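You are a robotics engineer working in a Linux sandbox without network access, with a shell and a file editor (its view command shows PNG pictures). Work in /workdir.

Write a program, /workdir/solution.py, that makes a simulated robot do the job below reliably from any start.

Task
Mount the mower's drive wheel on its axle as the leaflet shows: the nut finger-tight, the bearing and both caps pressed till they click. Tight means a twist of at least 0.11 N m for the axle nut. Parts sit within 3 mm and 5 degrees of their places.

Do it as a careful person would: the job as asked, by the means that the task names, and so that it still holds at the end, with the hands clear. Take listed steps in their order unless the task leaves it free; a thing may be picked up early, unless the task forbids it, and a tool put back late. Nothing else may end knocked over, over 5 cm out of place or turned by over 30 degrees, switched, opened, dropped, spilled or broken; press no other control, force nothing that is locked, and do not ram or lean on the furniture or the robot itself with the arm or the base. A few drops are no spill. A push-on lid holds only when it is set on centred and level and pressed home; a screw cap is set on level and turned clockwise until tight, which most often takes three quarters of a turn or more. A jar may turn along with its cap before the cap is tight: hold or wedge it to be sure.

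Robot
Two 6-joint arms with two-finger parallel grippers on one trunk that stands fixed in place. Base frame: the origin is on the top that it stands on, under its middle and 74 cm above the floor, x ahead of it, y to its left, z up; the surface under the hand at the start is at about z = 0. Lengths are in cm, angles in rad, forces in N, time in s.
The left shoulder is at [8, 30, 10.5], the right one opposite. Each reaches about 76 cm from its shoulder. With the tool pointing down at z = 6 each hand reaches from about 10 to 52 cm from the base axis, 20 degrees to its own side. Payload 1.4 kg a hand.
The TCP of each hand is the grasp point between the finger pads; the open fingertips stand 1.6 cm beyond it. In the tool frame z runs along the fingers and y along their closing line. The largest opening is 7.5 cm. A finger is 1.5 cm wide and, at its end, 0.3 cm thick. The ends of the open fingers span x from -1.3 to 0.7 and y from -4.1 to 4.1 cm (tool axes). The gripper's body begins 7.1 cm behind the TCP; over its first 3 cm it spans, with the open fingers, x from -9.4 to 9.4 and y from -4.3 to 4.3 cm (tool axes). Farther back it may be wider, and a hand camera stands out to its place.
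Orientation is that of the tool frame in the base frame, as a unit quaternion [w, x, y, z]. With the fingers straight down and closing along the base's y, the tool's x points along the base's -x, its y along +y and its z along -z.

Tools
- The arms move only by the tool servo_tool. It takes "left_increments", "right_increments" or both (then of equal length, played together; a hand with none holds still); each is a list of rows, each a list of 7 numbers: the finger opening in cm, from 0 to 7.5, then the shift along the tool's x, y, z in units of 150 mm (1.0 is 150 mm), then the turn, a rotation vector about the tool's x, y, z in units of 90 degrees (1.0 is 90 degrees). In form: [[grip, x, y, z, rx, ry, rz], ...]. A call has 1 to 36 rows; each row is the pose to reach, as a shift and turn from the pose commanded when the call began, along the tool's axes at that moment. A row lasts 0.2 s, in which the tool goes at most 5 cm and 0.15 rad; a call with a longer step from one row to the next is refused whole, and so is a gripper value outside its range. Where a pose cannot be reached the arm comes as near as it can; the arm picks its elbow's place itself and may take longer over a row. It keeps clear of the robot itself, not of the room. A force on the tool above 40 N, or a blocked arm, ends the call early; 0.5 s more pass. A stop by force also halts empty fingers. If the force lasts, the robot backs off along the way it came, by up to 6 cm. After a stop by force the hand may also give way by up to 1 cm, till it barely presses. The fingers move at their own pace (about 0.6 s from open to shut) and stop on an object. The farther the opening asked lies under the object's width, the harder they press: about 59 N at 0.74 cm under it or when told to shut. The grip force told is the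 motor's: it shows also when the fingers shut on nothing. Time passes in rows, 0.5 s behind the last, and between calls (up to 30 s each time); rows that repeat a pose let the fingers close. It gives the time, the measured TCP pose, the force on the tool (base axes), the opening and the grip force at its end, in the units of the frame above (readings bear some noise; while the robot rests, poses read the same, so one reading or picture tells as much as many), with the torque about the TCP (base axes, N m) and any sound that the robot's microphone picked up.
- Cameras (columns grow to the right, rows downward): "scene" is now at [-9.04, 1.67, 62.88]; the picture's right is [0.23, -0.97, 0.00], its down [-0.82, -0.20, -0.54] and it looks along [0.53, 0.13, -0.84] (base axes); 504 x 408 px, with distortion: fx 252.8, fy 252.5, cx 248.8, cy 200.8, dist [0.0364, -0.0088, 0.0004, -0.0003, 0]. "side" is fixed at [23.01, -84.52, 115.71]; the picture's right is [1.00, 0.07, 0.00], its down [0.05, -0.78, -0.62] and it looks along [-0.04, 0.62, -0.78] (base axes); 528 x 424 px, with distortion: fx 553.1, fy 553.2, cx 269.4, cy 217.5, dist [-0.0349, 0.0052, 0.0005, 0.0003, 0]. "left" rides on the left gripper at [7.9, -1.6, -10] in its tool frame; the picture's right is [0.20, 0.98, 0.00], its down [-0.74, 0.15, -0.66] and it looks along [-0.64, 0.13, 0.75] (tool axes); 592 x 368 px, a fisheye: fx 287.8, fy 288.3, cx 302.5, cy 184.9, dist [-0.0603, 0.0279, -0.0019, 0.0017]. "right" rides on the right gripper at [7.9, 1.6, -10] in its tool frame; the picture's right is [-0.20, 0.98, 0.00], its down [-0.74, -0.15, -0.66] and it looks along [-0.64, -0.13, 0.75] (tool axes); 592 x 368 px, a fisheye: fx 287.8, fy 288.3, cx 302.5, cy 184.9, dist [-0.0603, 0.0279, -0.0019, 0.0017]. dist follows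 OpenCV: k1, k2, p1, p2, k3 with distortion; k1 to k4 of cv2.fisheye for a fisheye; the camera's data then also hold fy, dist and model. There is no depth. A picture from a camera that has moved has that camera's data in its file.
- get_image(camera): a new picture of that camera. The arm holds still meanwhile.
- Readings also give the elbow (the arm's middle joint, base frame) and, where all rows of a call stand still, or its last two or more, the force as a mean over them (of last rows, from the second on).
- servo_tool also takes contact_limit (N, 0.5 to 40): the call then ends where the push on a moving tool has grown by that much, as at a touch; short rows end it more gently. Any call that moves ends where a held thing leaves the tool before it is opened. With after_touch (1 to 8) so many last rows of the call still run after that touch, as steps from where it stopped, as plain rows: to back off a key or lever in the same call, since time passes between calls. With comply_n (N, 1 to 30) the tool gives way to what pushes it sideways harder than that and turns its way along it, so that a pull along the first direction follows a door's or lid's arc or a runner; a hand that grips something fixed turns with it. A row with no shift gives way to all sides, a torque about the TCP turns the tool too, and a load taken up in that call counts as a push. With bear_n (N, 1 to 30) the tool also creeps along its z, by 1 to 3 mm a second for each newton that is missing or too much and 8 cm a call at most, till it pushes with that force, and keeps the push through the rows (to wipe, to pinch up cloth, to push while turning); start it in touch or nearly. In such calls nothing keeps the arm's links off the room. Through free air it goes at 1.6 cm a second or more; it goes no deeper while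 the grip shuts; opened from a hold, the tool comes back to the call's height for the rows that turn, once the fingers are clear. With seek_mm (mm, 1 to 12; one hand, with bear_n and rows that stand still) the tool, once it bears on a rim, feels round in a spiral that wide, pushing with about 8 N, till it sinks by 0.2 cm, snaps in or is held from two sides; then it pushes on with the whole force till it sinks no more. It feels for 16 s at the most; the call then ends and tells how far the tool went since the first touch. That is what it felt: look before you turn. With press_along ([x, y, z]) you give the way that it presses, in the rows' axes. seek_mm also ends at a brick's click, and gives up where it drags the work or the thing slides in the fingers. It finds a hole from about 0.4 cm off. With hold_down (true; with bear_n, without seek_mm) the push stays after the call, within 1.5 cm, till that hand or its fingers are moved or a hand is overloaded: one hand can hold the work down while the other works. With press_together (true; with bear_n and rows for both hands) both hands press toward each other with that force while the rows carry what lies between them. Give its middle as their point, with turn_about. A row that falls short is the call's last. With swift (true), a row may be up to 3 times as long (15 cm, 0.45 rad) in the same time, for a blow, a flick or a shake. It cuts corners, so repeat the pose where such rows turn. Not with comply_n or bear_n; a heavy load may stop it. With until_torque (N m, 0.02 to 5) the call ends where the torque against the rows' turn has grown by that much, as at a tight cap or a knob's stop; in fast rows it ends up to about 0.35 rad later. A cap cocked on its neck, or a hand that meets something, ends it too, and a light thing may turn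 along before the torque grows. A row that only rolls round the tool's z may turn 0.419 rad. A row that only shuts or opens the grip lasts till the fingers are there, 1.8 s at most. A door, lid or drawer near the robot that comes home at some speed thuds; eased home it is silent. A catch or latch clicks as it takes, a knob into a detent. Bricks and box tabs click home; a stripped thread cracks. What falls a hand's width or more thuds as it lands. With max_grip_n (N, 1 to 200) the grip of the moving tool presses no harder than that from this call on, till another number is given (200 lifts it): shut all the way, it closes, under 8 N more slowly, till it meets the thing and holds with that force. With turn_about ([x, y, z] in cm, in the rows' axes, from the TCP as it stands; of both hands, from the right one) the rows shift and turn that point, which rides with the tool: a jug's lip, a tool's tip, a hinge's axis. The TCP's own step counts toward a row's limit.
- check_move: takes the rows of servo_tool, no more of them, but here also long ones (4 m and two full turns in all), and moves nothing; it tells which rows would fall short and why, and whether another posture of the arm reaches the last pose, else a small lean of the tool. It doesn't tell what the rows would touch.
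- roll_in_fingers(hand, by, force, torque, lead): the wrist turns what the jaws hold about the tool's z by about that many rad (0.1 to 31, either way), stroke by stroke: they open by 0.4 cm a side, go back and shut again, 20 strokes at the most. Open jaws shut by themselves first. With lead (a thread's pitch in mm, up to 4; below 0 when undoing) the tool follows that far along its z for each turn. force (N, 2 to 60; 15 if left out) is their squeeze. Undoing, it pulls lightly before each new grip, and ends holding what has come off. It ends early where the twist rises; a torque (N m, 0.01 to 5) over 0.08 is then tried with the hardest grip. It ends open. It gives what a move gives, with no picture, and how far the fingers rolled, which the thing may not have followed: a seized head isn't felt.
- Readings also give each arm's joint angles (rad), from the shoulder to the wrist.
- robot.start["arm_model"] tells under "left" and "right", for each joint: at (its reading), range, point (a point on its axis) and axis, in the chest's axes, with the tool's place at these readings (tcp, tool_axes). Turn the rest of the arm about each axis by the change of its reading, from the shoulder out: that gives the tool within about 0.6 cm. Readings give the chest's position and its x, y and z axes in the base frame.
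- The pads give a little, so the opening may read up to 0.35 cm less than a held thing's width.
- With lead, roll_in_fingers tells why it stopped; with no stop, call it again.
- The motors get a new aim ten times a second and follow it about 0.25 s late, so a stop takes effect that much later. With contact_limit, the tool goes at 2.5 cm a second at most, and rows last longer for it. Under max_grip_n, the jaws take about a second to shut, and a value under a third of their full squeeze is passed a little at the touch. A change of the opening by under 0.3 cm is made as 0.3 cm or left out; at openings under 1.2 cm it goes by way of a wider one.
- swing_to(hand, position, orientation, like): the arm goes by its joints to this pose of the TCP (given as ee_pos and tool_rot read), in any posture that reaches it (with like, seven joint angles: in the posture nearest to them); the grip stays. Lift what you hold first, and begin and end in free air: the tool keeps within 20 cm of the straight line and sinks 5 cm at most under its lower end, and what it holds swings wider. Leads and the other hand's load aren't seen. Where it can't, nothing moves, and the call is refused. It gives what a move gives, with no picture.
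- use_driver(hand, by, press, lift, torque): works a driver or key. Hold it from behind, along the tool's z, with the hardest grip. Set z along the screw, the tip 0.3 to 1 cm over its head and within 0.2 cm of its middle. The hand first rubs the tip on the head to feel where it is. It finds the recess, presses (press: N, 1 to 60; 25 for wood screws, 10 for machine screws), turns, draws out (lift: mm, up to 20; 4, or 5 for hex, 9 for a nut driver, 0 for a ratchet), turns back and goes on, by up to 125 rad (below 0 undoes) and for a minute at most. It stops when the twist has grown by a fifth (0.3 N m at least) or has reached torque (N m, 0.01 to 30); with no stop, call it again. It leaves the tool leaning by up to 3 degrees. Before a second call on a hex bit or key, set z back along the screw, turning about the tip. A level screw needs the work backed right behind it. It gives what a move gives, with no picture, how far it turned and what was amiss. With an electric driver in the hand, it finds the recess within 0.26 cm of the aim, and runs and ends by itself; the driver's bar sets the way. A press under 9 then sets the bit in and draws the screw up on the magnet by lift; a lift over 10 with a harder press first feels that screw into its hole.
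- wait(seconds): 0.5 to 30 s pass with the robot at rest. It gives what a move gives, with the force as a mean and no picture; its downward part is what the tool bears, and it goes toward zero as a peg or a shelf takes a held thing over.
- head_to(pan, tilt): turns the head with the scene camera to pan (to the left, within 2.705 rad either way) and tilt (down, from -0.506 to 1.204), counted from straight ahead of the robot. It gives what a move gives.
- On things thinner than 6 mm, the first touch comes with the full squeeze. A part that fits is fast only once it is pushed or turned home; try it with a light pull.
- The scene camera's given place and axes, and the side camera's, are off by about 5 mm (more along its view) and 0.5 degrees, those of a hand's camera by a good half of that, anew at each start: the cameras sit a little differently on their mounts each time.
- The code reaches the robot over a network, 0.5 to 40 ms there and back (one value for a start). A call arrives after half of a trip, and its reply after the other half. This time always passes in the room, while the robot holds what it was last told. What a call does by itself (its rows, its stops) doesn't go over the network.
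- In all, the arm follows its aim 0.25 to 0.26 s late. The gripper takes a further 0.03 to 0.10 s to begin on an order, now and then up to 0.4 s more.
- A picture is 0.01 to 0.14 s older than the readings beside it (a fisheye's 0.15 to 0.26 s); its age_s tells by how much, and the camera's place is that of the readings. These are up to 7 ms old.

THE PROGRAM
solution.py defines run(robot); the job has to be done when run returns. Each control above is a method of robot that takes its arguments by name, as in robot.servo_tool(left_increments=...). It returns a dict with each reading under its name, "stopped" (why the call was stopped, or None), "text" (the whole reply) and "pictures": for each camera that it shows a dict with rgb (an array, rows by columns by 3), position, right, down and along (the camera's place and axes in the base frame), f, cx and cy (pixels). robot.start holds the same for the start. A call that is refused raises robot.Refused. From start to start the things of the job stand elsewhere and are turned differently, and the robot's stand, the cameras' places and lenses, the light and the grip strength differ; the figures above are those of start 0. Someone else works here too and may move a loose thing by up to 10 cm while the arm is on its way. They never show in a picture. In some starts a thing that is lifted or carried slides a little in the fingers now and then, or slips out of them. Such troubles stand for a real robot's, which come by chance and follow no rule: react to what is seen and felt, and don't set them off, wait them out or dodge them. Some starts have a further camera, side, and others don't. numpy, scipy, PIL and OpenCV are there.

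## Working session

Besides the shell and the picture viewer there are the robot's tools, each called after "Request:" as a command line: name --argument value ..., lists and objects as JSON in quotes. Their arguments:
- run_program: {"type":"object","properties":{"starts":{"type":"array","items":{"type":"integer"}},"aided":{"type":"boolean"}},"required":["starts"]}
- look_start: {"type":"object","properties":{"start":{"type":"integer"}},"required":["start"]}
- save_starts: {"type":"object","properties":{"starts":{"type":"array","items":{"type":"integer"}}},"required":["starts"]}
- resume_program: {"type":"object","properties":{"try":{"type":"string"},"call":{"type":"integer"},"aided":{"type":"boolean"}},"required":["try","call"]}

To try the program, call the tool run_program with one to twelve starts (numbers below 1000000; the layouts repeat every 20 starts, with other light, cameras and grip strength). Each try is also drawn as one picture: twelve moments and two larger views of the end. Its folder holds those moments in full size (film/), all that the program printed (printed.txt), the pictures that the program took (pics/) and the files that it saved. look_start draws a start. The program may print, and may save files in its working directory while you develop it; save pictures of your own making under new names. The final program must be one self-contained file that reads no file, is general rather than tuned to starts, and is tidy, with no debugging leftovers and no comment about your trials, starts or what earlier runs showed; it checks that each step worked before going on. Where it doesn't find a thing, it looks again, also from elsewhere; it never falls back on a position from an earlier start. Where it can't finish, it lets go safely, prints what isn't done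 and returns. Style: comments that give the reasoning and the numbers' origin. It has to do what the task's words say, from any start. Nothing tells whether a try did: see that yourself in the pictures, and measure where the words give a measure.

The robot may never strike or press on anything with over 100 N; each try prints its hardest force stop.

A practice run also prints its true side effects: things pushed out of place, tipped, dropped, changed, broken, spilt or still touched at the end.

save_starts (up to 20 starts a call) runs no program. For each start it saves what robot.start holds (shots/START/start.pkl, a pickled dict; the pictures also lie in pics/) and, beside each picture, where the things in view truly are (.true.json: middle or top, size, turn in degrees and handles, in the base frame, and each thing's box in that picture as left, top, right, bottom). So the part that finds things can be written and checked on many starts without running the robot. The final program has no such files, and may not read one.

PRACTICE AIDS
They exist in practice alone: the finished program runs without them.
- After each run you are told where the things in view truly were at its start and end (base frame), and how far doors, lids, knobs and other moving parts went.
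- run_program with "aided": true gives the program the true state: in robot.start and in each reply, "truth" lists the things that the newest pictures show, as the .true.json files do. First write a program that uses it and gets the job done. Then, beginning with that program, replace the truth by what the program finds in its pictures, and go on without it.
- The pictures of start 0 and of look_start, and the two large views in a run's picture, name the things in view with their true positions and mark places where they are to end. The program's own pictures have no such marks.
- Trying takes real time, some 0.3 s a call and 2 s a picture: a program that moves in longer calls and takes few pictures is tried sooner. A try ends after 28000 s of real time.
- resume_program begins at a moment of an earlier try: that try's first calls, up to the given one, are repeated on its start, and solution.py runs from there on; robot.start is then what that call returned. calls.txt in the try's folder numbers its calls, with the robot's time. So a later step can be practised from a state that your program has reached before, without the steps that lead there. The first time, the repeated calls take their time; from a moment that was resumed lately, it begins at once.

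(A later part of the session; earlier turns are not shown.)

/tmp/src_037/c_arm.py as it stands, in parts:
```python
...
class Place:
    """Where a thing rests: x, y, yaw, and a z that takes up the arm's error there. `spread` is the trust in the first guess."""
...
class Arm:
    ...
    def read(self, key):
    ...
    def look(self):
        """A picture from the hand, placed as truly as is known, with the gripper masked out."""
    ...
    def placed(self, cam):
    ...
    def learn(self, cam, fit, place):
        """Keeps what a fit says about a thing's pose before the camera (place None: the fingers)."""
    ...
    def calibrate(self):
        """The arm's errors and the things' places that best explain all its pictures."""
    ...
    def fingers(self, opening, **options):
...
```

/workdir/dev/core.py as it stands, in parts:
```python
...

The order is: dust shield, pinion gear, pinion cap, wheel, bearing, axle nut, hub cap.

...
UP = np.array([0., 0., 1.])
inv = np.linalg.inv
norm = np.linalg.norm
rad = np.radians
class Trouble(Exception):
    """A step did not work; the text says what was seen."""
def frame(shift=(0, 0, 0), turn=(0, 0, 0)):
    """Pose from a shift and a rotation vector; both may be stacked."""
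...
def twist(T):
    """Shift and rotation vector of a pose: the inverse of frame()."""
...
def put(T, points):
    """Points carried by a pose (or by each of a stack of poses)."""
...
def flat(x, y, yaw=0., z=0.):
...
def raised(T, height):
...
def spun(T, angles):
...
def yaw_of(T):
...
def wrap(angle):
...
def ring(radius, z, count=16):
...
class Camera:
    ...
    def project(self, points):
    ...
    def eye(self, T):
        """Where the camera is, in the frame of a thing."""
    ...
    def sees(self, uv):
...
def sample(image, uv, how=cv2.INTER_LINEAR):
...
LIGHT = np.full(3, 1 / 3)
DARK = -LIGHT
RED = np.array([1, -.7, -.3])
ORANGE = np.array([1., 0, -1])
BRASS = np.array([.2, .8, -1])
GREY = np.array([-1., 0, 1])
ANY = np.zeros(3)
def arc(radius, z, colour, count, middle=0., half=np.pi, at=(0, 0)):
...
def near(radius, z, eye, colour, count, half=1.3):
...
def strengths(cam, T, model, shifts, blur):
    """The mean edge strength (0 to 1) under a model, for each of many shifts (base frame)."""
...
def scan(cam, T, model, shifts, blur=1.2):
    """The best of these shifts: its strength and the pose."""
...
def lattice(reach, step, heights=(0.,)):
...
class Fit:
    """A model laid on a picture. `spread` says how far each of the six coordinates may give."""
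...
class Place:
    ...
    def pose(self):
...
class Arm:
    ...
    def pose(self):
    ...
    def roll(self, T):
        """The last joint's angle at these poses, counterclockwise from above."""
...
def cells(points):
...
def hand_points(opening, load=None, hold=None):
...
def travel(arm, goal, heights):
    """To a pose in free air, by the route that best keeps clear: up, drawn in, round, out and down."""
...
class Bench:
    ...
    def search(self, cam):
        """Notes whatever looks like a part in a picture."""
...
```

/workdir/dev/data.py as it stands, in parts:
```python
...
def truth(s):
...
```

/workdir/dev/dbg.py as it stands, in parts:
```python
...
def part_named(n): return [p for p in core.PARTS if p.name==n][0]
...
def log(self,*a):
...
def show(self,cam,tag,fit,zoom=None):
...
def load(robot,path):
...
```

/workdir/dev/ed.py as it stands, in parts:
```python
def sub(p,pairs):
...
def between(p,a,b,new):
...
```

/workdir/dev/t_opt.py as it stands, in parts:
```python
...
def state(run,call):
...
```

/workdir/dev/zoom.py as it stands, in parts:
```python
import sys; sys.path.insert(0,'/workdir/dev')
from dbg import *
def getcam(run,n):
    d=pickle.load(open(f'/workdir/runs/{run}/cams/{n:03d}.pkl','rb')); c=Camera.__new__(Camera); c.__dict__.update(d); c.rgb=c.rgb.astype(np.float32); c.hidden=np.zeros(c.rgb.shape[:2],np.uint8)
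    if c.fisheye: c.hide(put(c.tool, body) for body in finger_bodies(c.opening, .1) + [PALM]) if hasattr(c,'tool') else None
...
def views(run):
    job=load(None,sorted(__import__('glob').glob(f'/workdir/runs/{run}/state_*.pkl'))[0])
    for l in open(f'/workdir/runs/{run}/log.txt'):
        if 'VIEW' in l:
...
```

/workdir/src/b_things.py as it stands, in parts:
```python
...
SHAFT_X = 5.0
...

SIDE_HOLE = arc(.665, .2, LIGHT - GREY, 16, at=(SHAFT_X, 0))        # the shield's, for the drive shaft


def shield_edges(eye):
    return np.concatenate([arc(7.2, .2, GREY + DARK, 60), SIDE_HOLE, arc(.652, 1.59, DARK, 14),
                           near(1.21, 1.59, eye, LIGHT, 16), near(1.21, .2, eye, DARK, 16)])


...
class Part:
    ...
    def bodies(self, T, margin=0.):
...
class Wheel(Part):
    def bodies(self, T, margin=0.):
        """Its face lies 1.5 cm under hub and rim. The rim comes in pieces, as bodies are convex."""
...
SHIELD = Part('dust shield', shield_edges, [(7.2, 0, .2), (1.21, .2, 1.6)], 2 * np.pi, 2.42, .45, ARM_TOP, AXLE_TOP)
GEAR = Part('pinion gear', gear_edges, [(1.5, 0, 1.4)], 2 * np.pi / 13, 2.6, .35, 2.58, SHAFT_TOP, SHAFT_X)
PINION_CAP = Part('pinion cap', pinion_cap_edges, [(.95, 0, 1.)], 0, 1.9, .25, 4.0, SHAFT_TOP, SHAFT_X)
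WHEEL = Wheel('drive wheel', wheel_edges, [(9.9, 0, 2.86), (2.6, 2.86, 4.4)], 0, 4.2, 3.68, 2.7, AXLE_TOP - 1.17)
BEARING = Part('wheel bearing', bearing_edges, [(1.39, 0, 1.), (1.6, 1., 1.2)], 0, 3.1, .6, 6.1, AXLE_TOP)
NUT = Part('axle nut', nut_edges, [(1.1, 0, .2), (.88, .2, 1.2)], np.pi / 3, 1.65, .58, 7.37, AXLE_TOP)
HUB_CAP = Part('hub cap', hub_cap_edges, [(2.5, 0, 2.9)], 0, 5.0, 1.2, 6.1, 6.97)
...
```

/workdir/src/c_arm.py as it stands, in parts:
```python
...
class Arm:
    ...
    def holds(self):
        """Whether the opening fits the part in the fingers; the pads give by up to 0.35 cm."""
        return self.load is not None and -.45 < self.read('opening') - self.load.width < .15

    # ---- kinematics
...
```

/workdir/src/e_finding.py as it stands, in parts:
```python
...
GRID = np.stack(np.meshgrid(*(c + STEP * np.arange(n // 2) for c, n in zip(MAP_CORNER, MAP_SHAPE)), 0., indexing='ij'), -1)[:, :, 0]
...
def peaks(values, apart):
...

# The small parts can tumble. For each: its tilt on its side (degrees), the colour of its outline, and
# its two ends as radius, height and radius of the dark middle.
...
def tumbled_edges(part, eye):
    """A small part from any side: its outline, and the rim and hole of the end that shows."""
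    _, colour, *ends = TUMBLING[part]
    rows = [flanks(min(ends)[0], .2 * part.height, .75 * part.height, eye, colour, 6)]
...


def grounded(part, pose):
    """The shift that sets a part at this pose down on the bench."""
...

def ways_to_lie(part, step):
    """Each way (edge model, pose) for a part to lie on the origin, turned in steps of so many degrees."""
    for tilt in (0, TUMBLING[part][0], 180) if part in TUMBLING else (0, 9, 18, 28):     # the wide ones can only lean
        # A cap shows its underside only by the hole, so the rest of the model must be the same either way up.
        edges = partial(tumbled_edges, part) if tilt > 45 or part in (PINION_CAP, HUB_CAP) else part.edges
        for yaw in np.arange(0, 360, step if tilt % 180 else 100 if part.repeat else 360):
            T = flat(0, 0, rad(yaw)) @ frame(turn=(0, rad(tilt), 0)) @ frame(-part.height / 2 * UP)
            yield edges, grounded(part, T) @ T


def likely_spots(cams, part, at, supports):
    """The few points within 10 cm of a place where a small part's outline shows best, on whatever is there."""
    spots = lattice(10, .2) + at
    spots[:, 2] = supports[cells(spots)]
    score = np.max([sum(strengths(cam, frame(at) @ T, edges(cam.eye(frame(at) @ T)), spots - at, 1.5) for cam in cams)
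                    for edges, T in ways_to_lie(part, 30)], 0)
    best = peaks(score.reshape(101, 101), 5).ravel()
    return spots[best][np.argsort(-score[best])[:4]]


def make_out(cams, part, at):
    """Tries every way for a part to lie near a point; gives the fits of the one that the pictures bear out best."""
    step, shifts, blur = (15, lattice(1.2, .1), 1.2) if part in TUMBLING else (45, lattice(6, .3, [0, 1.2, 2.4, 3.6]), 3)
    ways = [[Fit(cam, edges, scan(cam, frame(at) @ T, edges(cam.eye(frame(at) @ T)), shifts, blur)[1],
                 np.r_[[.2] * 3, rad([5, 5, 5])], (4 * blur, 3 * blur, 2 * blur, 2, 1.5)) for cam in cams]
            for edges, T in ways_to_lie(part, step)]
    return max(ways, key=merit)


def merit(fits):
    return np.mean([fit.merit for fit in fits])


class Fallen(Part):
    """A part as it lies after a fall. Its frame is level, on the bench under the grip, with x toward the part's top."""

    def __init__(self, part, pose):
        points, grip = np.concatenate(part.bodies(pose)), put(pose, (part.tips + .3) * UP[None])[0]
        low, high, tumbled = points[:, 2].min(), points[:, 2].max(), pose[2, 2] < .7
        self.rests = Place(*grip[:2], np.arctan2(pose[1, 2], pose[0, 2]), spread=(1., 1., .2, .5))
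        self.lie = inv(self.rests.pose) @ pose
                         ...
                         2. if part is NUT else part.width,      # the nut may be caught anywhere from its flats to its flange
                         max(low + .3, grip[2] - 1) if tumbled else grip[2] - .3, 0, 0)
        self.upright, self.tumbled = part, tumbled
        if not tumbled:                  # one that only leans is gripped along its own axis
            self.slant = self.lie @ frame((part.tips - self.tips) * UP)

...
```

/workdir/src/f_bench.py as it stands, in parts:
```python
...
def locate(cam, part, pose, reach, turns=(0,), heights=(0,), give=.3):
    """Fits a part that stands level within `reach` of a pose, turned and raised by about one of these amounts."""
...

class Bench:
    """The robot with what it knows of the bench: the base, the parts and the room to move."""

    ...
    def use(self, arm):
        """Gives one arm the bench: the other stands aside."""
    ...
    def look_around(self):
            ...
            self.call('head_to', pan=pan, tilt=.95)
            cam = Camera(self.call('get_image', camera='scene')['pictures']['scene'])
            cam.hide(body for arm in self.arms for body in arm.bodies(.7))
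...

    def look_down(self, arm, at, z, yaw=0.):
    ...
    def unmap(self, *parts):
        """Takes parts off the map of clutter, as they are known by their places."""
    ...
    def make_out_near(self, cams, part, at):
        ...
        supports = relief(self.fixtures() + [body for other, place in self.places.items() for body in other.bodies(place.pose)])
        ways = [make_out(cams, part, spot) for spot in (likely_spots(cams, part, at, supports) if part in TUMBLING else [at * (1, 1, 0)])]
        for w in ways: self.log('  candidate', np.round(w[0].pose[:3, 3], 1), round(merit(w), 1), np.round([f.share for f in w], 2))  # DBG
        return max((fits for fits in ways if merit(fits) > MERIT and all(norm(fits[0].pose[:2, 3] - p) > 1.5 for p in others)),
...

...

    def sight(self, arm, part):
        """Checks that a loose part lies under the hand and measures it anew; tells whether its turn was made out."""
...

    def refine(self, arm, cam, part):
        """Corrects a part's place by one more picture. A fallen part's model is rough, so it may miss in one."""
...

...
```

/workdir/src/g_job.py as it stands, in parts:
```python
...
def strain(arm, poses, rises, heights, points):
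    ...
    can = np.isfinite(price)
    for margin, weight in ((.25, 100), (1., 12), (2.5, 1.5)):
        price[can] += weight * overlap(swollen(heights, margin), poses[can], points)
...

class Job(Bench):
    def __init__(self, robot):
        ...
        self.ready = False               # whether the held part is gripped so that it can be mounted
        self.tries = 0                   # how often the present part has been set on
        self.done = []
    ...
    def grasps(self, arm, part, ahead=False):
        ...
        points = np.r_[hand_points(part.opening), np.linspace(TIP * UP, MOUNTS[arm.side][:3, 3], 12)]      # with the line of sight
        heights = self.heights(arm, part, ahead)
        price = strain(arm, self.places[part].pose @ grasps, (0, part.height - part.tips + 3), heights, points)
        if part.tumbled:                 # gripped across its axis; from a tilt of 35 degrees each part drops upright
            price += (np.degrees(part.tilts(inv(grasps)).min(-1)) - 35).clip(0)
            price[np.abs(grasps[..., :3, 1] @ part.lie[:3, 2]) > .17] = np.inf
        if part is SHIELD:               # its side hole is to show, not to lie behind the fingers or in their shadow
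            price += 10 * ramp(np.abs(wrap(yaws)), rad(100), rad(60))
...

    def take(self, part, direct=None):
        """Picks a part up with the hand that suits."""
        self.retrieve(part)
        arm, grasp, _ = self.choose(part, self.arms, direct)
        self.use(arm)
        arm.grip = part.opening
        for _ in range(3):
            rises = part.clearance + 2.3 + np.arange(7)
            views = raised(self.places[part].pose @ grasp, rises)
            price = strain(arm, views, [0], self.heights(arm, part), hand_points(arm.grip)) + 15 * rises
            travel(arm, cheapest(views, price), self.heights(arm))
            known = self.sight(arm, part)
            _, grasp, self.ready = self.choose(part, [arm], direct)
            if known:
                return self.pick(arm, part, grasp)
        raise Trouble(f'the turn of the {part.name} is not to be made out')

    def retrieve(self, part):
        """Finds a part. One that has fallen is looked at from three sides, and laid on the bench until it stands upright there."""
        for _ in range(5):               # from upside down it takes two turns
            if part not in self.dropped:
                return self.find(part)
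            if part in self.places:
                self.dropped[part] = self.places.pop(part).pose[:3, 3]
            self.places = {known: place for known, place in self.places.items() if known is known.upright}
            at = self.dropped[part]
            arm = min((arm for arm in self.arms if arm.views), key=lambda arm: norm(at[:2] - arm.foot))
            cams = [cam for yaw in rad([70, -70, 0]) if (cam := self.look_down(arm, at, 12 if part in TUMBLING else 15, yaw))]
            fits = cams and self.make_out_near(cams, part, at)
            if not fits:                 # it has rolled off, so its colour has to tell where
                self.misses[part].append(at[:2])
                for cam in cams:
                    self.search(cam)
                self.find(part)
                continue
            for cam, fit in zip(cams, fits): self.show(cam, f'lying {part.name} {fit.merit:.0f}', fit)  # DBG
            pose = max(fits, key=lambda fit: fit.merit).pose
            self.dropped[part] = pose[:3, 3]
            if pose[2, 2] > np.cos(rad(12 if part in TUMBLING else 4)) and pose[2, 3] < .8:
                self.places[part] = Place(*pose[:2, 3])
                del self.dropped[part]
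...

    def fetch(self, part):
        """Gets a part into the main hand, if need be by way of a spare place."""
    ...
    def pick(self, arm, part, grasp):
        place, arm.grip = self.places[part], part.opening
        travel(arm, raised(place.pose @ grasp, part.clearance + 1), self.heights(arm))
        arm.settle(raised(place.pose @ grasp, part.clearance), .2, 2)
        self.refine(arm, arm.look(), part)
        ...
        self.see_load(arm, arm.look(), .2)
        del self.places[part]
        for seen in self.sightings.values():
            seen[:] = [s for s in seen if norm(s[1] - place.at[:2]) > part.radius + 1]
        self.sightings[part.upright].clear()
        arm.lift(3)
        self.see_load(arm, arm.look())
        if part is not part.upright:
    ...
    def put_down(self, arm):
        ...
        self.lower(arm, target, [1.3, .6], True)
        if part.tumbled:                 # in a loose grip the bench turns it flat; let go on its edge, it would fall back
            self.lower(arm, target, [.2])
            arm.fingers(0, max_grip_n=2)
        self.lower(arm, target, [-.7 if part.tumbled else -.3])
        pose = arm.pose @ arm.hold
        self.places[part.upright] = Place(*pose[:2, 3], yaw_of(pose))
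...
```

```bash
cd /workdir && grep -n "TRUTH pinion cap\|choose fallen\|TROUBLE" runs/038_start5/log.txt | awk -F'] ' '{print $0}' | cut -c1-110 | uniq -f2 | sed -n 20,110p
```

```text
617:[537 936s] TRUTH pinion cap [43.3, 19.6, 0.5] -52.0 180 [0.0, 1.0]
625:[538 936s] choose fallen pinion cap 98 left False lean 40
650:[566 989s] TRUTH pinion cap [15.9, 56.9, 1.0] -147.0 107 [-0.3, 2.2]
664:[567 989s] choose fallen pinion cap 22 left False lean 0
685:[591 1041s] TRUTH pinion cap [41.9, 21.9, 0.5] -52.0 180 [0.0, 1.0]
696:[592 1041s] choose fallen pinion cap 99 left False lean 40
721:[622 1099s] TRUTH pinion cap [15.8, 56.6, 1.0] 149.0 107 [-0.3, 2.2]
735:[623 1099s] choose fallen pinion cap 50 left False lean 0
759:[650 1150s] TRUTH pinion cap [17.8, 56.9, 0.5] 169.0 180 [0.0, 1.0]
773:[651 1150s] choose fallen pinion cap 87 left False lean 40
794:[672 1192s] TRUTH pinion cap [17.5, 56.9, 0.5] 12.0 180 [0.0, 1.0]
795:[672 1192s] TROUBLE pinion cap the pinion cap does not stand upright yet
800:[682 1210s] TRUTH pinion cap [17.5, 56.9, 0.5] 12.0 180 [0.0, 1.0]
814:[683 1210s] choose fallen pinion cap 87 left False lean 40
838:[712 1265s] TRUTH pinion cap [16.2, 56.6, 1.0] -141.0 107 [-0.3, 2.2]
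851:[713 1265s] choose fallen pinion cap 53 left False lean 0
875:[739 1314s] TRUTH pinion cap [17.9, 56.4, 0.5] 155.0 180 [0.0, 1.0]
889:[740 1314s] choose fallen pinion cap 88 left False lean 40
913:[768 1368s] TRUTH pinion cap [17.0, 57.1, 0.5] 12.0 180 [0.0, 1.0]
927:[769 1368s] choose fallen pinion cap 96 left False lean 40
948:[793 1417s] TRUTH pinion cap [42.7, 19.6, 0.5] 122.0 180 [0.0, 1.0]
956:[794 1417s] choose fallen pinion cap 98 left False lean 40
969:[809 1438s] TRUTH pinion cap [37.7, 40.9, 1.0] 19.0 108 [-0.5, 2.4]
970:[809 1438s] TROUBLE pinion cap the left arm was stopped: stopped in row 4 (left hand): the held thing left
980:[821 1460s] TRUTH pinion cap [41.4, 40.6, 1.0] 150.0 107 [-0.5, 2.4]
1004:[830 1486s] choose fallen pinion cap 102 left False lean 0
1028:[861 1540s] TRUTH pinion cap [17.6, 57.2, 0.5] -40.0 180 [0.0, 1.0]
1042:[862 1540s] choose fallen pinion cap 86 left False lean 40
1066:[889 1593s] TRUTH pinion cap [17.4, 57.3, 0.5] 151.0 180 [0.0, 1.0]
1080:[890 1593s] choose fallen pinion cap 86 left False lean 40
1104:[917 1648s] TRUTH pinion cap [16.7, 57.3, 0.5] -1.0 180 [0.0, 1.0]
1118:[918 1648s] choose fallen pinion cap 87 left False lean 40
1138:[938 1688s] TRUTH pinion cap [17.3, 57.5, 0.5] 174.0 180 [0.0, 1.0]
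1139:[938 1688s] TROUBLE pinion cap the pinion cap does not stand upright yet
1144:[948 1706s] TRUTH pinion cap [17.3, 57.5, 0.5] 174.0 180 [0.0, 1.0]
1158:[949 1706s] choose fallen pinion cap 84 left False lean 40
1182:[977 1761s] TRUTH pinion cap [17.2, 57.2, 0.5] 5.0 180 [0.0, 1.0]
1196:[978 1761s] choose fallen pinion cap 86 left False lean 40
1220:[1005 1815s] TRUTH pinion cap [17.7, 56.6, 0.5] 179.0 180 [0.0, 1.0]
1234:[1006 1815s] choose fallen pinion cap 92 left False lean 40
1259:[1035 1871s] TRUTH pinion cap [17.1, 57.3, 0.5] 4.0 180 [0.0, 1.0]
1273:[1036 1871s] choose fallen pinion cap 90 left False lean 40
1298:[1067 1928s] TRUTH pinion cap [16.8, 57.1, 0.5] -174.0 180 [0.0, 1.0]
1312:[1068 1928s] choose fallen pinion cap 100 left False lean 12
1332:[1088 1966s] TRUTH pinion cap [43.0, 20.7, 0.5] 78.0 180 [0.0, 1.0]
1333:[1088 1966s] TROUBLE pinion cap the pinion cap does not stand upright yet
1337:[1095 1979s] TRUTH pinion cap [43.0, 20.7, 0.5] 78.0 180 [0.0, 1.0]
1348:[1096 1979s] choose fallen pinion cap 95 left False lean 24
1371:[1123 2026s] TRUTH pinion cap [43.0, 19.8, 0.5] 110.0 180 [0.0, 1.0]
1382:[1124 2026s] choose fallen pinion cap 97 left False lean 40
1404:[1147 2072s] TRUTH pinion cap [42.7, 19.9, 0.5] -78.0 180 [0.0, 1.0]
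1412:[1148 2072s] choose fallen pinion cap 97 left False lean 40
1435:[1173 2120s] TRUTH pinion cap [43.0, 19.7, 0.5] 98.0 180 [0.0, 1.0]
1446:[1174 2120s] choose fallen pinion cap 96 left False lean 40
1468:[1197 2167s] TRUTH pinion cap [42.7, 19.9, 0.5] -87.0 180 [0.0, 1.0]
1476:[1198 2167s] choose fallen pinion cap 97 left False lean 40
1496:[1223 2206s] TRUTH pinion cap [42.9, 19.8, 0.5] 90.0 180 [0.0, 1.0]
1497:[1223 2206s] TROUBLE pinion cap the pinion cap does not stand upright yet
1500:[1229 2219s] TRUTH pinion cap [42.9, 19.8, 0.5] 90.0 180 [0.0, 1.0]
1508:[1230 2219s] choose fallen pinion cap 100 left False lean 40
1531:[1260 2270s] TRUTH pinion cap [42.3, 21.1, 1.0] -115.0 107 [-0.3, 2.2]
1542:[1261 2270s] choose fallen pinion cap 44 left False lean 8
1566:[1289 2324s] TRUTH pinion cap [18.0, 57.4, 0.5] 20.0 180 [0.0, 1.0]
1580:[1290 2324s] choose fallen pinion cap 86 left False lean 40
1605:[1317 2377s] TRUTH pinion cap [17.3, 56.9, 0.5] -159.0 180 [0.0, 1.0]
1619:[1318 2377s] choose fallen pinion cap 83 left False lean 40
1644:[1349 2434s] TRUTH pinion cap [15.5, 57.0, 1.0] 76.0 107 [-0.5, 2.4]
1658:[1350 2434s] choose fallen pinion cap 66 left False lean 0
1678:[1369 2470s] TRUTH pinion cap [17.5, 56.9, 0.5] 52.0 180 [0.0, 1.0]
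1679:[1369 2470s] TROUBLE pinion cap the pinion cap does not stand upright yet
1684:[1379 2488s] TRUTH pinion cap [17.5, 56.9, 0.5] 52.0 180 [0.0, 1.0]
1698:[1380 2488s] choose fallen pinion cap 89 left False lean 40
1723:[1407 2541s] TRUTH pinion cap [17.2, 56.8, 0.5] -109.0 180 [0.0, 1.0]
1737:[1408 2541s] choose fallen pinion cap 96 left False lean 24
1760:[1431 2588s] TRUTH pinion cap [43.2, 19.8, 0.5] 46.0 180 [0.0, 1.0]
1768:[1432 2588s] choose fallen pinion cap 98 left False lean 40
1793:[1464 2644s] TRUTH pinion cap [16.7, 57.1, 0.5] -35.0 180 [0.0, 1.0]
1807:[1465 2644s] choose fallen pinion cap 87 left False lean 40
1831:[1492 2698s] TRUTH pinion cap [17.4, 57.8, 0.5] -179.0 180 [0.0, 1.0]
1845:[1493 2698s] choose fallen pinion cap 86 left False lean 40
1864:[1513 2737s] TRUTH pinion cap [15.2, 57.5, 0.9] 162.0 84 [-0.1, 1.9]
1865:[1513 2737s] TROUBLE pinion cap the pinion cap does not stand upright yet
```

```bash
cd /workdir && python3 dev/crop.py /tmp/m.png 038_start5:55 038_start5:58 038_start5:63 038_start5:52
```

```text
(no output)
```

View /tmp/m.png

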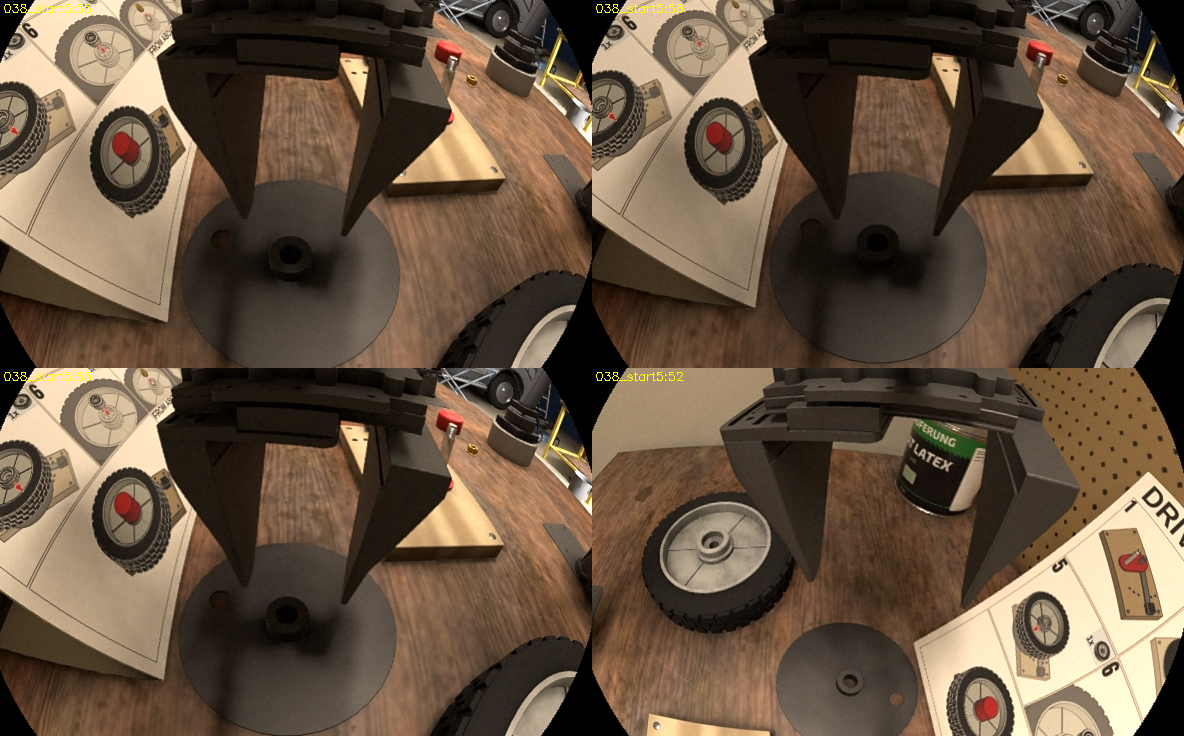

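```bash
cd /workdir && cat > dev/t_hole.py <<'EOF'
import sys,glob,re; sys.path.insert(0,'/workdir/dev')
from zoom import *
def hole(cam,pose):
    yaws=rad(np.arange(360))
    uv=cam.project(put(spun(pose,yaws),np.r_[ring(.2,.1,6),ring(.45,.1,12)]+(SHAFT_X,0,0)))
    light=np.log(sample(cam.rgb,uv).mean(1)+4); red=light[:,0]-light[:,2]; seen=cam.sees(uv).all(1)
    side=np.maximum(np.roll(red,17),np.roll(red,-17))
    score=np.where(seen,red-np.median(red[seen]),0)
    score=sum(np.roll(score,k) for k in range(-4,5))/9
    k=score.argmax(); rest=score[np.abs(wrap(yaws-yaws[k]))>rad(20)].max()
    return score[k],rest,yaw_of(spun(pose,yaws[k])),seen
for run in sorted(glob.glob('/workdir/runs/03[4-8]_*')):
    run=run.split('/')[-1]
    if not os.path.exists(f'/workdir/runs/{run}/log.txt'): continue
    for l in open(f'/workdir/runs/{run}/log.txt'):
        m=re.search(r'fit (\d+) pic (\d+) dust shield: share (\S+)',l)
        if not m or float(m[3])<.55: continue
        cam=getcam(run,int(m[2])); f=pickle.load(open(f'/workdir/runs/{run}/fits/{int(m[1]):03d}.pkl','rb')); pose=cam.pose@f[2]; cam.hidden=np.uint8(f[3])
        t=cam.truth.get('dust shield'); 
        if not t: continue
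        s,rest,y,seen=hole(cam,pose); true=rad(t['yaw']+90); k=int(np.degrees(wrap(true-yaw_of(pose))))%360
        print(run,m[2],f"red {s:.2f} rest {rest:.2f} err {np.degrees(wrap(y-true)):6.1f} | edge {scan(cam,pose,SIDE_HOLE,lattice(.14,.07))[0]:.2f} err {np.degrees(wrap(yaw_of(pose)-true)):6.1f} visible {seen[k]}")
EOF
python3 dev/t_hole.py | sort -k4 -n | awk 'NR<=45 || NR%6==0'
```

```text
034_start14 27 red 0.15 rest 0.11 err -169.9 | edge 0.38 err   -2.9 visible False
037_start14 28 red 0.16 rest 0.08 err  179.0 | edge 0.26 err    2.0 visible False
038_start8 22 red 0.16 rest 0.12 err  104.1 | edge 0.40 err   -0.9 visible False
037_start7 32 red 0.17 rest 0.14 err   -2.4 | edge 0.95 err   -1.4 visible True
038_start7 31 red 0.18 rest 0.13 err   -1.9 | edge 0.96 err   -0.9 visible True
038_start8 28 red 0.18 rest 0.08 err  107.8 | edge 0.40 err   -0.2 visible False
037_start3 27 red 0.19 rest 0.07 err   -3.1 | edge 0.71 err   -4.1 visible True
038_start5 40 red 0.19 rest 0.18 err -167.3 | edge 0.60 err    1.7 visible False
037_start17 37 red 0.20 rest 0.18 err  -98.3 | edge 0.99 err   -1.2 visible True
038_start10 37 red 0.20 rest 0.14 err   -2.4 | edge 0.79 err   -1.4 visible True
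037_start7 26 red 0.21 rest 0.19 err -156.5 | edge 0.90 err    1.5 visible True
038_start7 25 red 0.21 rest 0.19 err -166.5 | edge 0.89 err    1.5 visible True
034_start17 27 red 0.22 rest 0.19 err  -95.3 | edge 0.98 err   -1.2 visible True
038_start3 27 red 0.22 rest 0.05 err   -3.2 | edge 0.55 err   -4.2 visible True
038_start5 82 red 0.22 rest 0.21 err -179.8 | edge 0.94 err    1.2 visible True
038_start7 30 red 0.22 rest 0.18 err   -2.3 | edge 0.95 err   -1.3 visible True
034_start13 27 red 0.23 rest 0.20 err -140.0 | edge 0.61 err    1.0 visible False
037_start3 28 red 0.23 rest 0.21 err   -2.8 | edge 0.88 err   -3.8 visible True
037_start7 31 red 0.23 rest 0.21 err   -2.7 | edge 0.96 err   -1.7 visible True
038_start3 28 red 0.23 rest 0.22 err   -3.0 | edge 0.89 err   -4.0 visible True
038_start4 29 red 0.23 rest 0.16 err    4.0 | edge 0.80 err    3.0 visible True
034_start17 28 red 0.24 rest 0.15 err   -0.8 | edge 0.98 err   -1.8 visible True
038_start4 28 red 0.24 rest 0.11 err    3.8 | edge 0.83 err    2.8 visible True
038_start6 35 red 0.24 rest 0.20 err   -2.3 | edge 0.85 err   -1.3 visible True
034_start14 32 red 0.25 rest 0.12 err    0.4 | edge 0.97 err    1.4 visible True
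034_start14 33 red 0.25 rest 0.08 err    0.6 | edge 0.97 err    1.6 visible True
034_start18 48 red 0.25 rest 0.14 err    0.4 | edge 0.75 err    1.4 visible True
037_start14 34 red 0.25 rest 0.08 err    0.5 | edge 0.92 err    1.5 visible True
037_start17 38 red 0.25 rest 0.14 err   -1.0 | edge 0.98 err   -2.0 visible True
038_start18 32 red 0.25 rest 0.14 err    0.4 | edge 0.71 err    1.4 visible True
038_start18 33 red 0.26 rest 0.15 err    1.0 | edge 0.66 err    2.0 visible True
038_start7 26 red 0.26 rest 0.24 err   97.3 | edge 0.89 err    1.4 visible True
037_start14 33 red 0.27 rest 0.12 err    0.6 | edge 0.93 err    1.6 visible True
038_start0 49 red 0.27 rest 0.14 err   -0.4 | edge 0.94 err    1.6 visible True
038_start5 81 red 0.27 rest 0.18 err    1.7 | edge 0.99 err    0.7 visible True
038_start8 21 red 0.27 rest 0.11 err    0.0 | edge 0.96 err    0.0 visible True
034_start18 49 red 0.28 rest 0.16 err    0.9 | edge 0.73 err    1.9 visible True
037_start0 47 red 0.28 rest 0.14 err    0.9 | edge 0.93 err    1.9 visible True
037_start7 27 red 0.28 rest 0.27 err   96.4 | edge 0.87 err    1.5 visible True
034_start108 21 red 0.29 rest 0.07 err   -0.5 | edge 0.98 err   -0.5 visible True
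034_start13 26 red 0.29 rest 0.19 err    0.1 | edge 0.97 err    1.1 visible True
037_start13 27 red 0.29 rest 0.25 err   -0.7 | edge 0.97 err    0.3 visible True
037_start13 28 red 0.29 rest 0.22 err   -0.7 | edge 0.94 err    0.3 visible True
037_start15 32 red 0.29 rest 0.09 err   -3.9 | edge 0.70 err   -1.9 visible True
037_start8 22 red 0.29 rest 0.11 err    0.5 | edge 0.94 err   -0.5 visible True
034_start10 32 red 0.30 rest 0.17 err    4.2 | edge 0.80 err   -0.8 visible False
038_start13 27 red 0.30 rest 0.19 err    0.3 | edge 0.94 err    1.3 visible True
038_start10 31 red 0.33 rest 0.14 err    0.3 | edge 0.99 err   -0.7 visible True
038_start10 32 red 0.35 rest 0.17 err   -0.3 | edge 0.98 err   -0.3 visible True
038_start13 22 red 0.36 rest 0.24 err   -3.2 | edge 0.91 err   -2.2 visible True
038_start6 22 red 0.38 rest 0.21 err    0.1 | edge 0.99 err   -0.9 visible True
034_start15 32 red 0.42 rest 0.27 err   -2.6 | edge 0.89 err   -1.6 visible True
037_start15 33 red 0.44 rest 0.36 err   -2.1 | edge 0.83 err   -1.1 visible True
037_start0 43 red 0.47 rest 0.21 err    2.7 | edge 0.83 err    0.7 visible True
034_start13 21 red 0.51 rest 0.19 err   -0.1 | edge 0.47 err   -2.1 visible True
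038_start5 60 red 0.56 rest 0.23 err    1.1 | edge 0.12 err -176.9 visible True
038_start5 72 red 0.59 rest 0.19 err    0.9 | edge 0.16 err -174.1 visible True
038_start5 75 red 0.61 rest 0.24 err    1.4 | edge 0.15 err  179.4 visible True
```

```bash
cd /workdir && cat > dev/t_hole.py <<'EOF'
import sys,glob,re; sys.path.insert(0,'/workdir/dev')
from zoom import *
def hole(cam,pose,w):
    poses=spun(pose,rad(np.arange(360)))
    inner,outer=(cam.project(put(poses,p+(SHAFT_X,0,0))) for p in (np.r_[ring(.2,.2,6),ring(.45,.2,12)],ring(1.,.2,18)))
    light=np.log(cv2.GaussianBlur(cam.rgb,(0,0),1)+4)
    a,b=sample(light,inner),sample(light,outer)
    a,b=a@w,b@w
    score=(np.percentile(a,30,axis=1)-np.percentile(b,70,axis=1))*(cam.sees(inner).mean(1)>.7)
    k=score.argmax(); rest=np.roll(score,-k)[20:-20].max()
    return score[k],rest,yaw_of(poses[k]),cam.sees(inner).mean(1)>.7
D=[]
for run in sorted(glob.glob('/workdir/runs/03[3-8]_*')):
    run=run.split('/')[-1]
    if not os.path.exists(f'/workdir/runs/{run}/log.txt'): continue
    for l in open(f'/workdir/runs/{run}/log.txt'):
        m=re.search(r'fit (\d+) pic (\d+) dust shield: share (\S+)',l)
        if not m or float(m[3])<.55: continue
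        cam=getcam(run,int(m[2])); f=pickle.load(open(f'/workdir/runs/{run}/fits/{int(m[1]):03d}.pkl','rb')); pose=cam.pose@f[2]; cam.hidden=np.uint8(f[3])
        t=cam.truth.get('dust shield'); 
        if t: D.append((run,m[2],cam,pose,rad(t['yaw']+90)))
for w in ([1,0,-1],[1.2,0,-.8],[1.3,.1,-.8],[1.33,.33,-.67],[1.5,-.3,-.7]):
    R=[]
    for run,n,cam,pose,true in D:
        s,rest,y,seen=hole(cam,pose,np.array(w)); k=int(np.degrees(wrap(true-yaw_of(pose))))%360
        R.append((s,rest,np.degrees(wrap(y-true)),seen[k],np.degrees(wrap(y-yaw_of(pose)))))
    R=np.array(R); ok=np.abs(R[:,2])<8
    print(w,len(R),'right',ok.sum(),'lowest right',np.sort(R[ok,0])[:5],'wrong',R[~ok][:,[0,3]].round(2).tolist(),'rest max',np.sort(R[:,1])[-3:],'vs edge',np.percentile(np.abs(R[ok,4]),[50,80]))
EOF
python3 dev/t_hole.py
```

```text
[1, 0, -1] 125 right 122 lowest right [0.    0.152 0.156 0.197 0.199] wrong [[0.0, 0.0], [0.01, 0.0], [0.03, 0.0]] rest max [0.06  0.064 0.067] vs edge [0.999 1.001]
[1.2, 0, -0.8] 125 right 123 lowest right [0.062 0.169 0.169 0.175 0.196] wrong [[0.0, 0.0], [0.01, 0.0]] rest max [0.04  0.041 0.043] vs edge [1. 2.]
[1.3, 0.1, -0.8] 125 right 124 lowest right [0.    0.079 0.136 0.141 0.158] wrong [[0.01, 0.0]] rest max [0.063 0.064 0.068] vs edge [1.    2.002]
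[1.33, 0.33, -0.67] 125 right 121 lowest right [0.047 0.055 0.056 0.089 0.091] wrong [[0.0, 0.0], [0.0, 0.0], [0.01, 0.0], [0.02, 0.0]] rest max [0.112 0.118 0.123] vs edge [1.001 2.998]
[1.5, -0.3, -0.7] 125 right 123 lowest right [0.101 0.178 0.19  0.195 0.199] wrong [[0.0, 0.0], [0.01, 0.0]] rest max [0.049 0.052 0.053] vs edge [1. 2.]
```

```bash
cd /workdir && cp -r src /tmp/src_038 && python3 - <<'EOF'
import sys; sys.path.insert(0,'dev')
from ed import *
# --- side hole by colour ratios
sub('b_things.py',[("""SIDE_HOLE = arc(.665, .2, LIGHT - GREY, 16, at=(SHAFT_X, 0))        # the shield's, for the drive shaft


def shield_edges(eye):
    return np.concatenate([arc(7.2, .2, GREY + DARK, 60), SIDE_HOLE, arc(.652, 1.59, DARK, 14),
                           near(1.21, 1.59, eye, LIGHT, 16), near(1.21, .2, eye, DARK, 16)])
""","""def shield_edges(eye):
    return np.concatenate([arc(7.2, .2, GREY + DARK, 60), arc(.665, .2, LIGHT - GREY, 16, at=(SHAFT_X, 0)),
                           arc(.652, 1.59, DARK, 14), near(1.21, 1.59, eye, LIGHT, 16), near(1.21, .2, eye, DARK, 16)])
""")])
sub('f_bench.py',[("""class Bench:
""",'''def side_hole(cam, pose):
    """The shield's pose, turned so that its hole for the drive shaft lies where the wood shows through; None if it is hidden.

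    Ratios of colour tell that even in the hand's shadow: the hole scores over 0.16, the bare disc under 0.05."""
    poses = spun(pose, rad(np.arange(360))) @ flat(SHAFT_X, 0)
    warmth = np.log(cv2.GaussianBlur(cam.rgb, (0, 0), 1) + 4) @ np.float32([1.2, 0, -.8])
    inner, outer = (cam.project(put(poses, points)) for points in (np.r_[ring(.2, .2, 6), ring(.45, .2, 12)], ring(1., .2, 18)))
    score = np.percentile(sample(warmth, inner), 30, 1) - np.percentile(sample(warmth, outer), 70, 1)
    score *= cam.sees(inner).mean(1) > .7
    return poses[score.argmax()] @ flat(-SHAFT_X, 0) if score.max() > .1 else None


class Bench:
''')])
between('f_bench.py','    def sight(self, arm, part):','    def refine(','''    def sight(self, arm, cam, part):
        """Checks that a loose part lies under the hand and measures it anew; tells whether its turn was made out."""
        heights = np.arange(-.8, 1.3, .4) if part.radius > 5 else [0]          # a wide part shows an error of height, too
        fit = locate(cam, part, self.places[part].pose, 2.3 + part.radius / 4, np.arange(0, part.repeat + .01, rad(5)), heights)
        self.confirm(cam, part, fit)
        if part is SHIELD:
            pose = side_hole(cam, fit.pose)
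            if pose is None:
                return False
            fit = locate(cam, part, pose, .07)
            self.show(cam, 'turned', fit)  # DBG
        place = self.places[part] = Place(*fit.pose[:2, 3], yaw_of(fit.pose))
        if self.clutter[cells(place.at)]:
            self.unmap(part)
        arm.learn(cam, fit, place)
        arm.calibrate()
        return True

''')
sub('f_bench.py',[("""        ways = [make_out(cams, part, spot) for spot in (likely_spots(cams, part, at, supports) if part in TUMBLING else [at * (1, 1, 0)])]
""","""        ways = [make_out(cams, part, spot, supports) for spot in (likely_spots(cams, part, at, supports) if part in TUMBLING else [at])]
""")])
# --- ways to lie
between('e_finding.py','# The small parts can tumble.','LEANS =','''# The small parts can tumble. For each: the colour of its outline, and its two ends as radius, height and
# radius of the dark middle.
TUMBLING = {GEAR: (ANY, (1.42, 0, .6), (1.42, 1.4, .6)), PINION_CAP: (ORANGE, (.92, 0, .64), (.92, .87, 0)),
            BEARING: (ANY, (1.39, 0, 1.19), (1.6, 1.17, 1.19)), NUT: (BRASS, (1.1, 0, .53), (.88, 1.17, .53)),
            HUB_CAP: (RED, (2.48, 0, 2.17), (2.48, 2.68, 0))}
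TILTS = (0, 27, 82, 102, 153, 180)       # degrees: on either end, flat or leaning, and on the side, which slopes either way
''')
sub('e_finding.py',[("    _, colour, *ends = TUMBLING[part]","    colour, *ends = TUMBLING[part]")])
between('e_finding.py','def ways_to_lie(','def merit(','''def ways_to_lie(part, step):
    """Each way (edge model, pose) for a part to lie on the origin, turned in steps of so many degrees."""
    for tilt in TILTS if part in TUMBLING else (0, 9, 18, 28):           # the wide ones can only lean
        # A cap shows its underside only by the hole, so the rest of the model must be the same either way up.
        edges = partial(tumbled_edges, part) if tilt > 45 or part in (PINION_CAP, HUB_CAP) else part.edges
        for yaw in np.arange(0, 360, step if 45 < tilt < 135 else 45 if tilt % 180 else 100 if part.repeat else 360):
            T = flat(0, 0, rad(yaw)) @ frame(turn=(0, rad(tilt), 0)) @ frame(-part.height / 2 * UP)
            yield edges, grounded(part, T) @ T


def bedded(cams, part, edges, T, spots, supports):
    """These spots, each raised until a part that lies there in this way rests on something; and how well its edges show there."""
    points = np.concatenate(part.bodies(T, -.2))[::2]
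    spots = np.c_[spots[:, :2], (supports[cells(points + spots[:, None])] - points[:, 2]).max(1)]
    middle = frame(spots[len(spots) // 2]) @ T
    return spots, sum(strengths(cam, middle, edges(cam.eye(middle)), spots - spots[len(spots) // 2], 1.5) for cam in cams)


def likely_spots(cams, part, at, supports):
    """The few points within 10 cm of a place where a small part's outline shows best."""
    spots = lattice(10, .2) + at
    score = np.max([bedded(cams, part, *way, spots, supports)[1] for way in ways_to_lie(part, 30)], 0)
    best = peaks(score.reshape(101, 101), 5).ravel()
    return spots[best][np.argsort(-score[best])[:4]]


def make_out(cams, part, at, supports):
    """Tries every way for a part to lie near a point; gives the fits of the one that the pictures bear out best."""
    ways = []
    for edges, T in ways_to_lie(part, 15):
        if part in TUMBLING:
            spots, score = bedded(cams, part, edges, T, lattice(1., .1) + at, supports)
            start, shifts, blur = frame(spots[score.argmax()]) @ T, lattice(.6, .1), 1.2
        else:
            start, shifts, blur = flat(*at[:2]) @ T, lattice(6, .3, [0, 1.2, 2.4, 3.6]), 3
        ways.append([Fit(cam, edges, scan(cam, start, edges(cam.eye(start)), shifts, blur)[1], np.r_[[.2] * 3, rad([6, 6, 6])],
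                         (4 * blur, 3 * blur, 2 * blur, 2, 1.5)) for cam in cams])
    return max(ways, key=merit)


''')
sub('e_finding.py',[("""grip[2] - 1) if tumbled else grip[2] - .3, 0, 0)
        self.upright, self.tumbled = part, tumbled
""","""grip[2] - 1) if tumbled else grip[2] - .3, part.seat, 0)
        self.upright, self.tumbled, self.place = part, tumbled, part.place @ inv(self.lie)
""")])
sub('c_arm.py',[("""        \"\"\"Whether the opening fits the part in the fingers; the pads give by up to 0.35 cm.\"\"\"
        return self.load is not None and -.45 < self.read('opening') - self.load.width < .15
""","""        \"\"\"Whether the opening fits the part in the fingers; the pads give by up to 0.35 cm. A tumbled part may be caught any way.\"\"\"
        opening = self.read('opening')
        return self.load is not None and (opening > .5 if self.load.tumbled else -.45 < opening - self.load.width < .15)
""")])
sub('g_job.py',[("((.25, 100), (1., 12), (2.5, 1.5))","((0, 100), (.25, 100), (1., 12), (2.5, 1.5))"),
("""        self.tries = 0                   # how often""","""        self.failed = []                 # tool poses of grips that did not work
        self.tries = 0                   # how often"""),
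("""        heights = self.heights(arm, part, ahead)
        price = strain(arm, self.places[part].pose @ grasps, (0, part.height - part.tips + 3), heights, points)
""","""        tools = self.places[part].pose @ grasps
        price = strain(arm, tools, (0, part.height - part.tips + 3), self.heights(arm, part, ahead), points)
        for tool in self.failed:
            price += 40 * (norm(twist(inv(tool) @ tools) * np.repeat([1, 5], 3), axis=-1) < 2.5)
"""),
("""            price[np.abs(grasps[..., :3, 1] @ part.lie[:3, 2]) > .17] = np.inf
""","""            price += 200 * (np.abs(grasps[..., :3, 1] @ part.lie[:3, 2]) - .15).clip(0)
"""),
("""        place, arm.grip = self.places[part], part.opening
""","""        place, arm.grip = self.places[part], part.opening
        self.failed.append(place.pose @ grasp)
"""),
("""        del self.places[part]
        for seen in""","""        del self.places[part], self.failed[:]
        for seen in"""),
("""        self.sightings[part.upright].clear()
""","""        self.sightings[part.upright].clear()
        self.bare |= norm(GRID[..., :2] - place.at[:2], axis=-1) < part.radius + 1
"""),
("""        if part.tumbled:                 # in a loose grip the bench turns it flat; let go on its edge, it would fall back
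            self.lower(arm, target, [.2])
            arm.fingers(0, max_grip_n=2)
        self.lower(arm, target, [-.7 if part.tumbled else -.3])
""","""        if part.tumbled:                 # let go on its edge, it would fall back; drawn along in a loose grip, it rolls upright
            self.lower(arm, target, [.2])
            arm.fingers(0, max_grip_n=3)
            self.lower(arm, target, [-.6])
            self.lower(arm, target @ flat(-1.2 - part.radius, 0), [-.8])
        else:
            self.lower(arm, target, [-.3])
"""),
("""        self.retrieve(part)
        now, then""","""        self.retrieve(part, False)
        now, then"""),
])
between('g_job.py','    def take(self, part, direct=None):','    def fetch(','''    def take(self, part, direct=None):
        """Picks a part up with the hand that suits."""
        self.retrieve(part, direct)
        if self.main.load:
            return
        arm, grasp, _ = self.choose(part, self.arms, direct)
        self.use(arm)
        arm.grip = part.opening
        rises = part.clearance + 2.3 + np.arange(7)
        views = raised(self.places[part].pose @ grasp, rises)
        price = strain(arm, views, [0], self.heights(arm, part), hand_points(arm.grip)) + 15 * rises
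        travel(arm, cheapest(views, price), self.heights(arm))
        if not self.sight(arm, arm.look(), part):
            cam = self.look_down(arm, self.places[part].at, 15)          # from there the fingers hide nothing of it
            if not (cam and self.sight(arm, cam, part)):
                raise Trouble(f'the turn of the {part.name} is not to be made out')
        _, grasp, self.ready = self.choose(part, [arm], direct)
        self.pick(arm, part, grasp)

    def retrieve(self, part, direct):
        """Finds a part. One that has fallen is looked at from three sides, and laid on the bench until it stands upright there."""
        for _ in range(5):               # from upside down it may take two turns
            if part not in self.dropped:
                return self.find(part)
            if part in self.places:
                self.dropped[part] = self.places.pop(part).pose[:3, 3]
            self.places = {known: place for known, place in self.places.items() if known is known.upright}
            at = self.dropped[part]
            arm = min((arm for arm in self.arms if arm.views), key=lambda arm: norm(at[:2] - arm.foot))
            if WHEEL in self.places and norm(self.places[WHEEL].at[:2] - at[:2]) < WHEEL.radius + 5:
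                if cam := self.look_down(arm, self.places[WHEEL].at, 15):        # it may lie in the wheel, where room is tight
                    self.sight(arm, cam, WHEEL)
            cams = [cam for yaw in rad([70, -70, 0]) if (cam := self.look_down(arm, at, 12 if part in TUMBLING else 15, yaw))]
            fits = cams and self.make_out_near(cams, part, at)
            if not fits:                 # it has rolled off, so its colour has to tell where
                self.misses[part].append(at[:2])
                for cam in cams:
                    self.search(cam)
                self.find(part)
                continue
            for cam, fit in zip(cams, fits): self.show(cam, f'lying {part.name} {fit.merit:.0f}', fit)  # DBG
            pose = max(fits, key=lambda fit: fit.merit).pose
            self.dropped[part] = pose[:3, 3]
            if pose[2, 2] > np.cos(rad(12 if part in TUMBLING else 4)) and pose[2, 3] < .8:
                self.places[part] = Place(*pose[:2, 3])
                del self.dropped[part]
                return
            # The wheel finds little room on the bench, so it goes straight to the axle if it can.
            self.right(arm, cams, Fallen(part, pose), direct if part is WHEEL else False)
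            if self.ready:
                return
        raise Trouble(f'the {part.name} does not stand upright yet')

    def right(self, arm, cams, fallen, direct):
        """Picks a fallen part up and, unless it can be mounted so, lays it down as near to upright as one grip allows."""
        self.places[fallen] = fallen.rests
        for cam in cams:
            self.refine(arm, arm.placed(cam), fallen)
        arm, grasp, self.ready = self.choose(fallen, self.arms, direct)
        self.use(arm)
        self.pick(arm, fallen, grasp)
        if not self.ready:
            self.put_down(arm)

''')
EOF
python3 build.py && cat > dev/t_drop.py <<'EOF'
import sys; sys.path.insert(0,'/workdir/dev')
from t_opt import *
for run in sys.argv[1:]:
    L=open(f'/workdir/runs/{run}/log.txt').read().splitlines(); done=set()
    allc={}
    for n in range(1,400):
        p=f'/workdir/runs/{run}/cams/{n:03d}.pkl'
        if os.path.exists(p):
            d=pickle.load(open(p,'rb')); allc[n]=d
    # views of a WHERE line: the last pictures before it
    calls=[l.split() for l in open(f'/workdir/runs/{run}/calls.txt')]
    imgs=[i+1 for i,c in enumerate([c for c in calls if c and c[0].rstrip('.:').isdigit()]) if 'get_image' in ' '.join(c)]
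    for i,l in enumerate(L):
        if ' WHERE ' in l:
            name=l.split('WHERE ')[1].split(' [')[0]; part=part_named(name); call=int(l[1:].split()[0])
            at=np.array([float(x) for x in l.rsplit('[',1)[1].strip(']').split()])
            last=sum(k<=call for k in imgs)
            pics=[n for n in (last-2,last-1,last) if allc[n]['side']!='scene' and abs(allc[n]['opening']-7.5)<.2 and norm(allc[n]['tool'][:2,3]-at[:2])<1.5]
            if not pics: continue
            cams=[getcam(run,n) for n in pics]; t=cams[-1].truth.get(part.name)
            key=(part.name,t['tilt']//5,round(t['centre'][2]),norm(np.array(t['centre'][:2])-at[:2])>10)
            if key in done: continue
            done.add(key)
            job=state(run,call); job.places.pop(part,None); out=[]; job.log=lambda *a:out.append(a[2])
            for cam in cams:
                arm=[a for a in job.arms if a.side==cam.side][0]; arm.error=cam.error; arm.placed(cam)
            t0=time.time()
            fits=job.make_out_near(cams,part,at)
            f=fits and max(fits,key=lambda f:f.merit)
            print(run,call,len(cams),part.name,'truth',t['centre'],t['tilt'],'d',round(norm(np.array(t['centre'][:2])-at[:2])),'->',fits and (np.round(put(f.pose,part.height/2*UP[None])[0],1).tolist(),round(np.degrees(np.arccos(f.pose[2,2].clip(-1,1))))),[float(o) for o in out],f'{time.time()-t0:.0f}s',flush=True)
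EOF
head -3 runs/038_start2/calls.txt; (python3 dev/t_drop.py 038_start2 038_start5 038_start13 038_start0 038_start6 038_start4 > /tmp/o1 2>&1 & python3 dev/t_drop.py 038_start3 038_start1 038_start7 038_start8 038_start18 038_start10 > /tmp/o2 2>&1; wait); cat /tmp/o1 /tmp/o2
```

```text
1 1.4 s head_to
2 1.4 s get_image
3 3.3 s head_to
Traceback (most recent call last):
  File "/workdir/dev/t_drop.py", line 18, in <module>
    pics=[n for n in (last-2,last-1,last) if allc[n]['side']!='scene' and abs(allc[n]['opening']-7.5)<.2 and norm(allc[n]['tool'][:2,3]-at[:2])<1.5]
                                                                                                                  ~~~~~~~^^^^^^^^
KeyError: 'tool'
Traceback (most recent call last):
  File "/workdir/dev/t_drop.py", line 18, in <module>
    pics=[n for n in (last-2,last-1,last) if allc[n]['side']!='scene' and abs(allc[n]['opening']-7.5)<.2 and norm(allc[n]['tool'][:2,3]-at[:2])<1.5]
                                                                                                                  ~~~~~~~^^^^^^^^
KeyError: 'tool'
```

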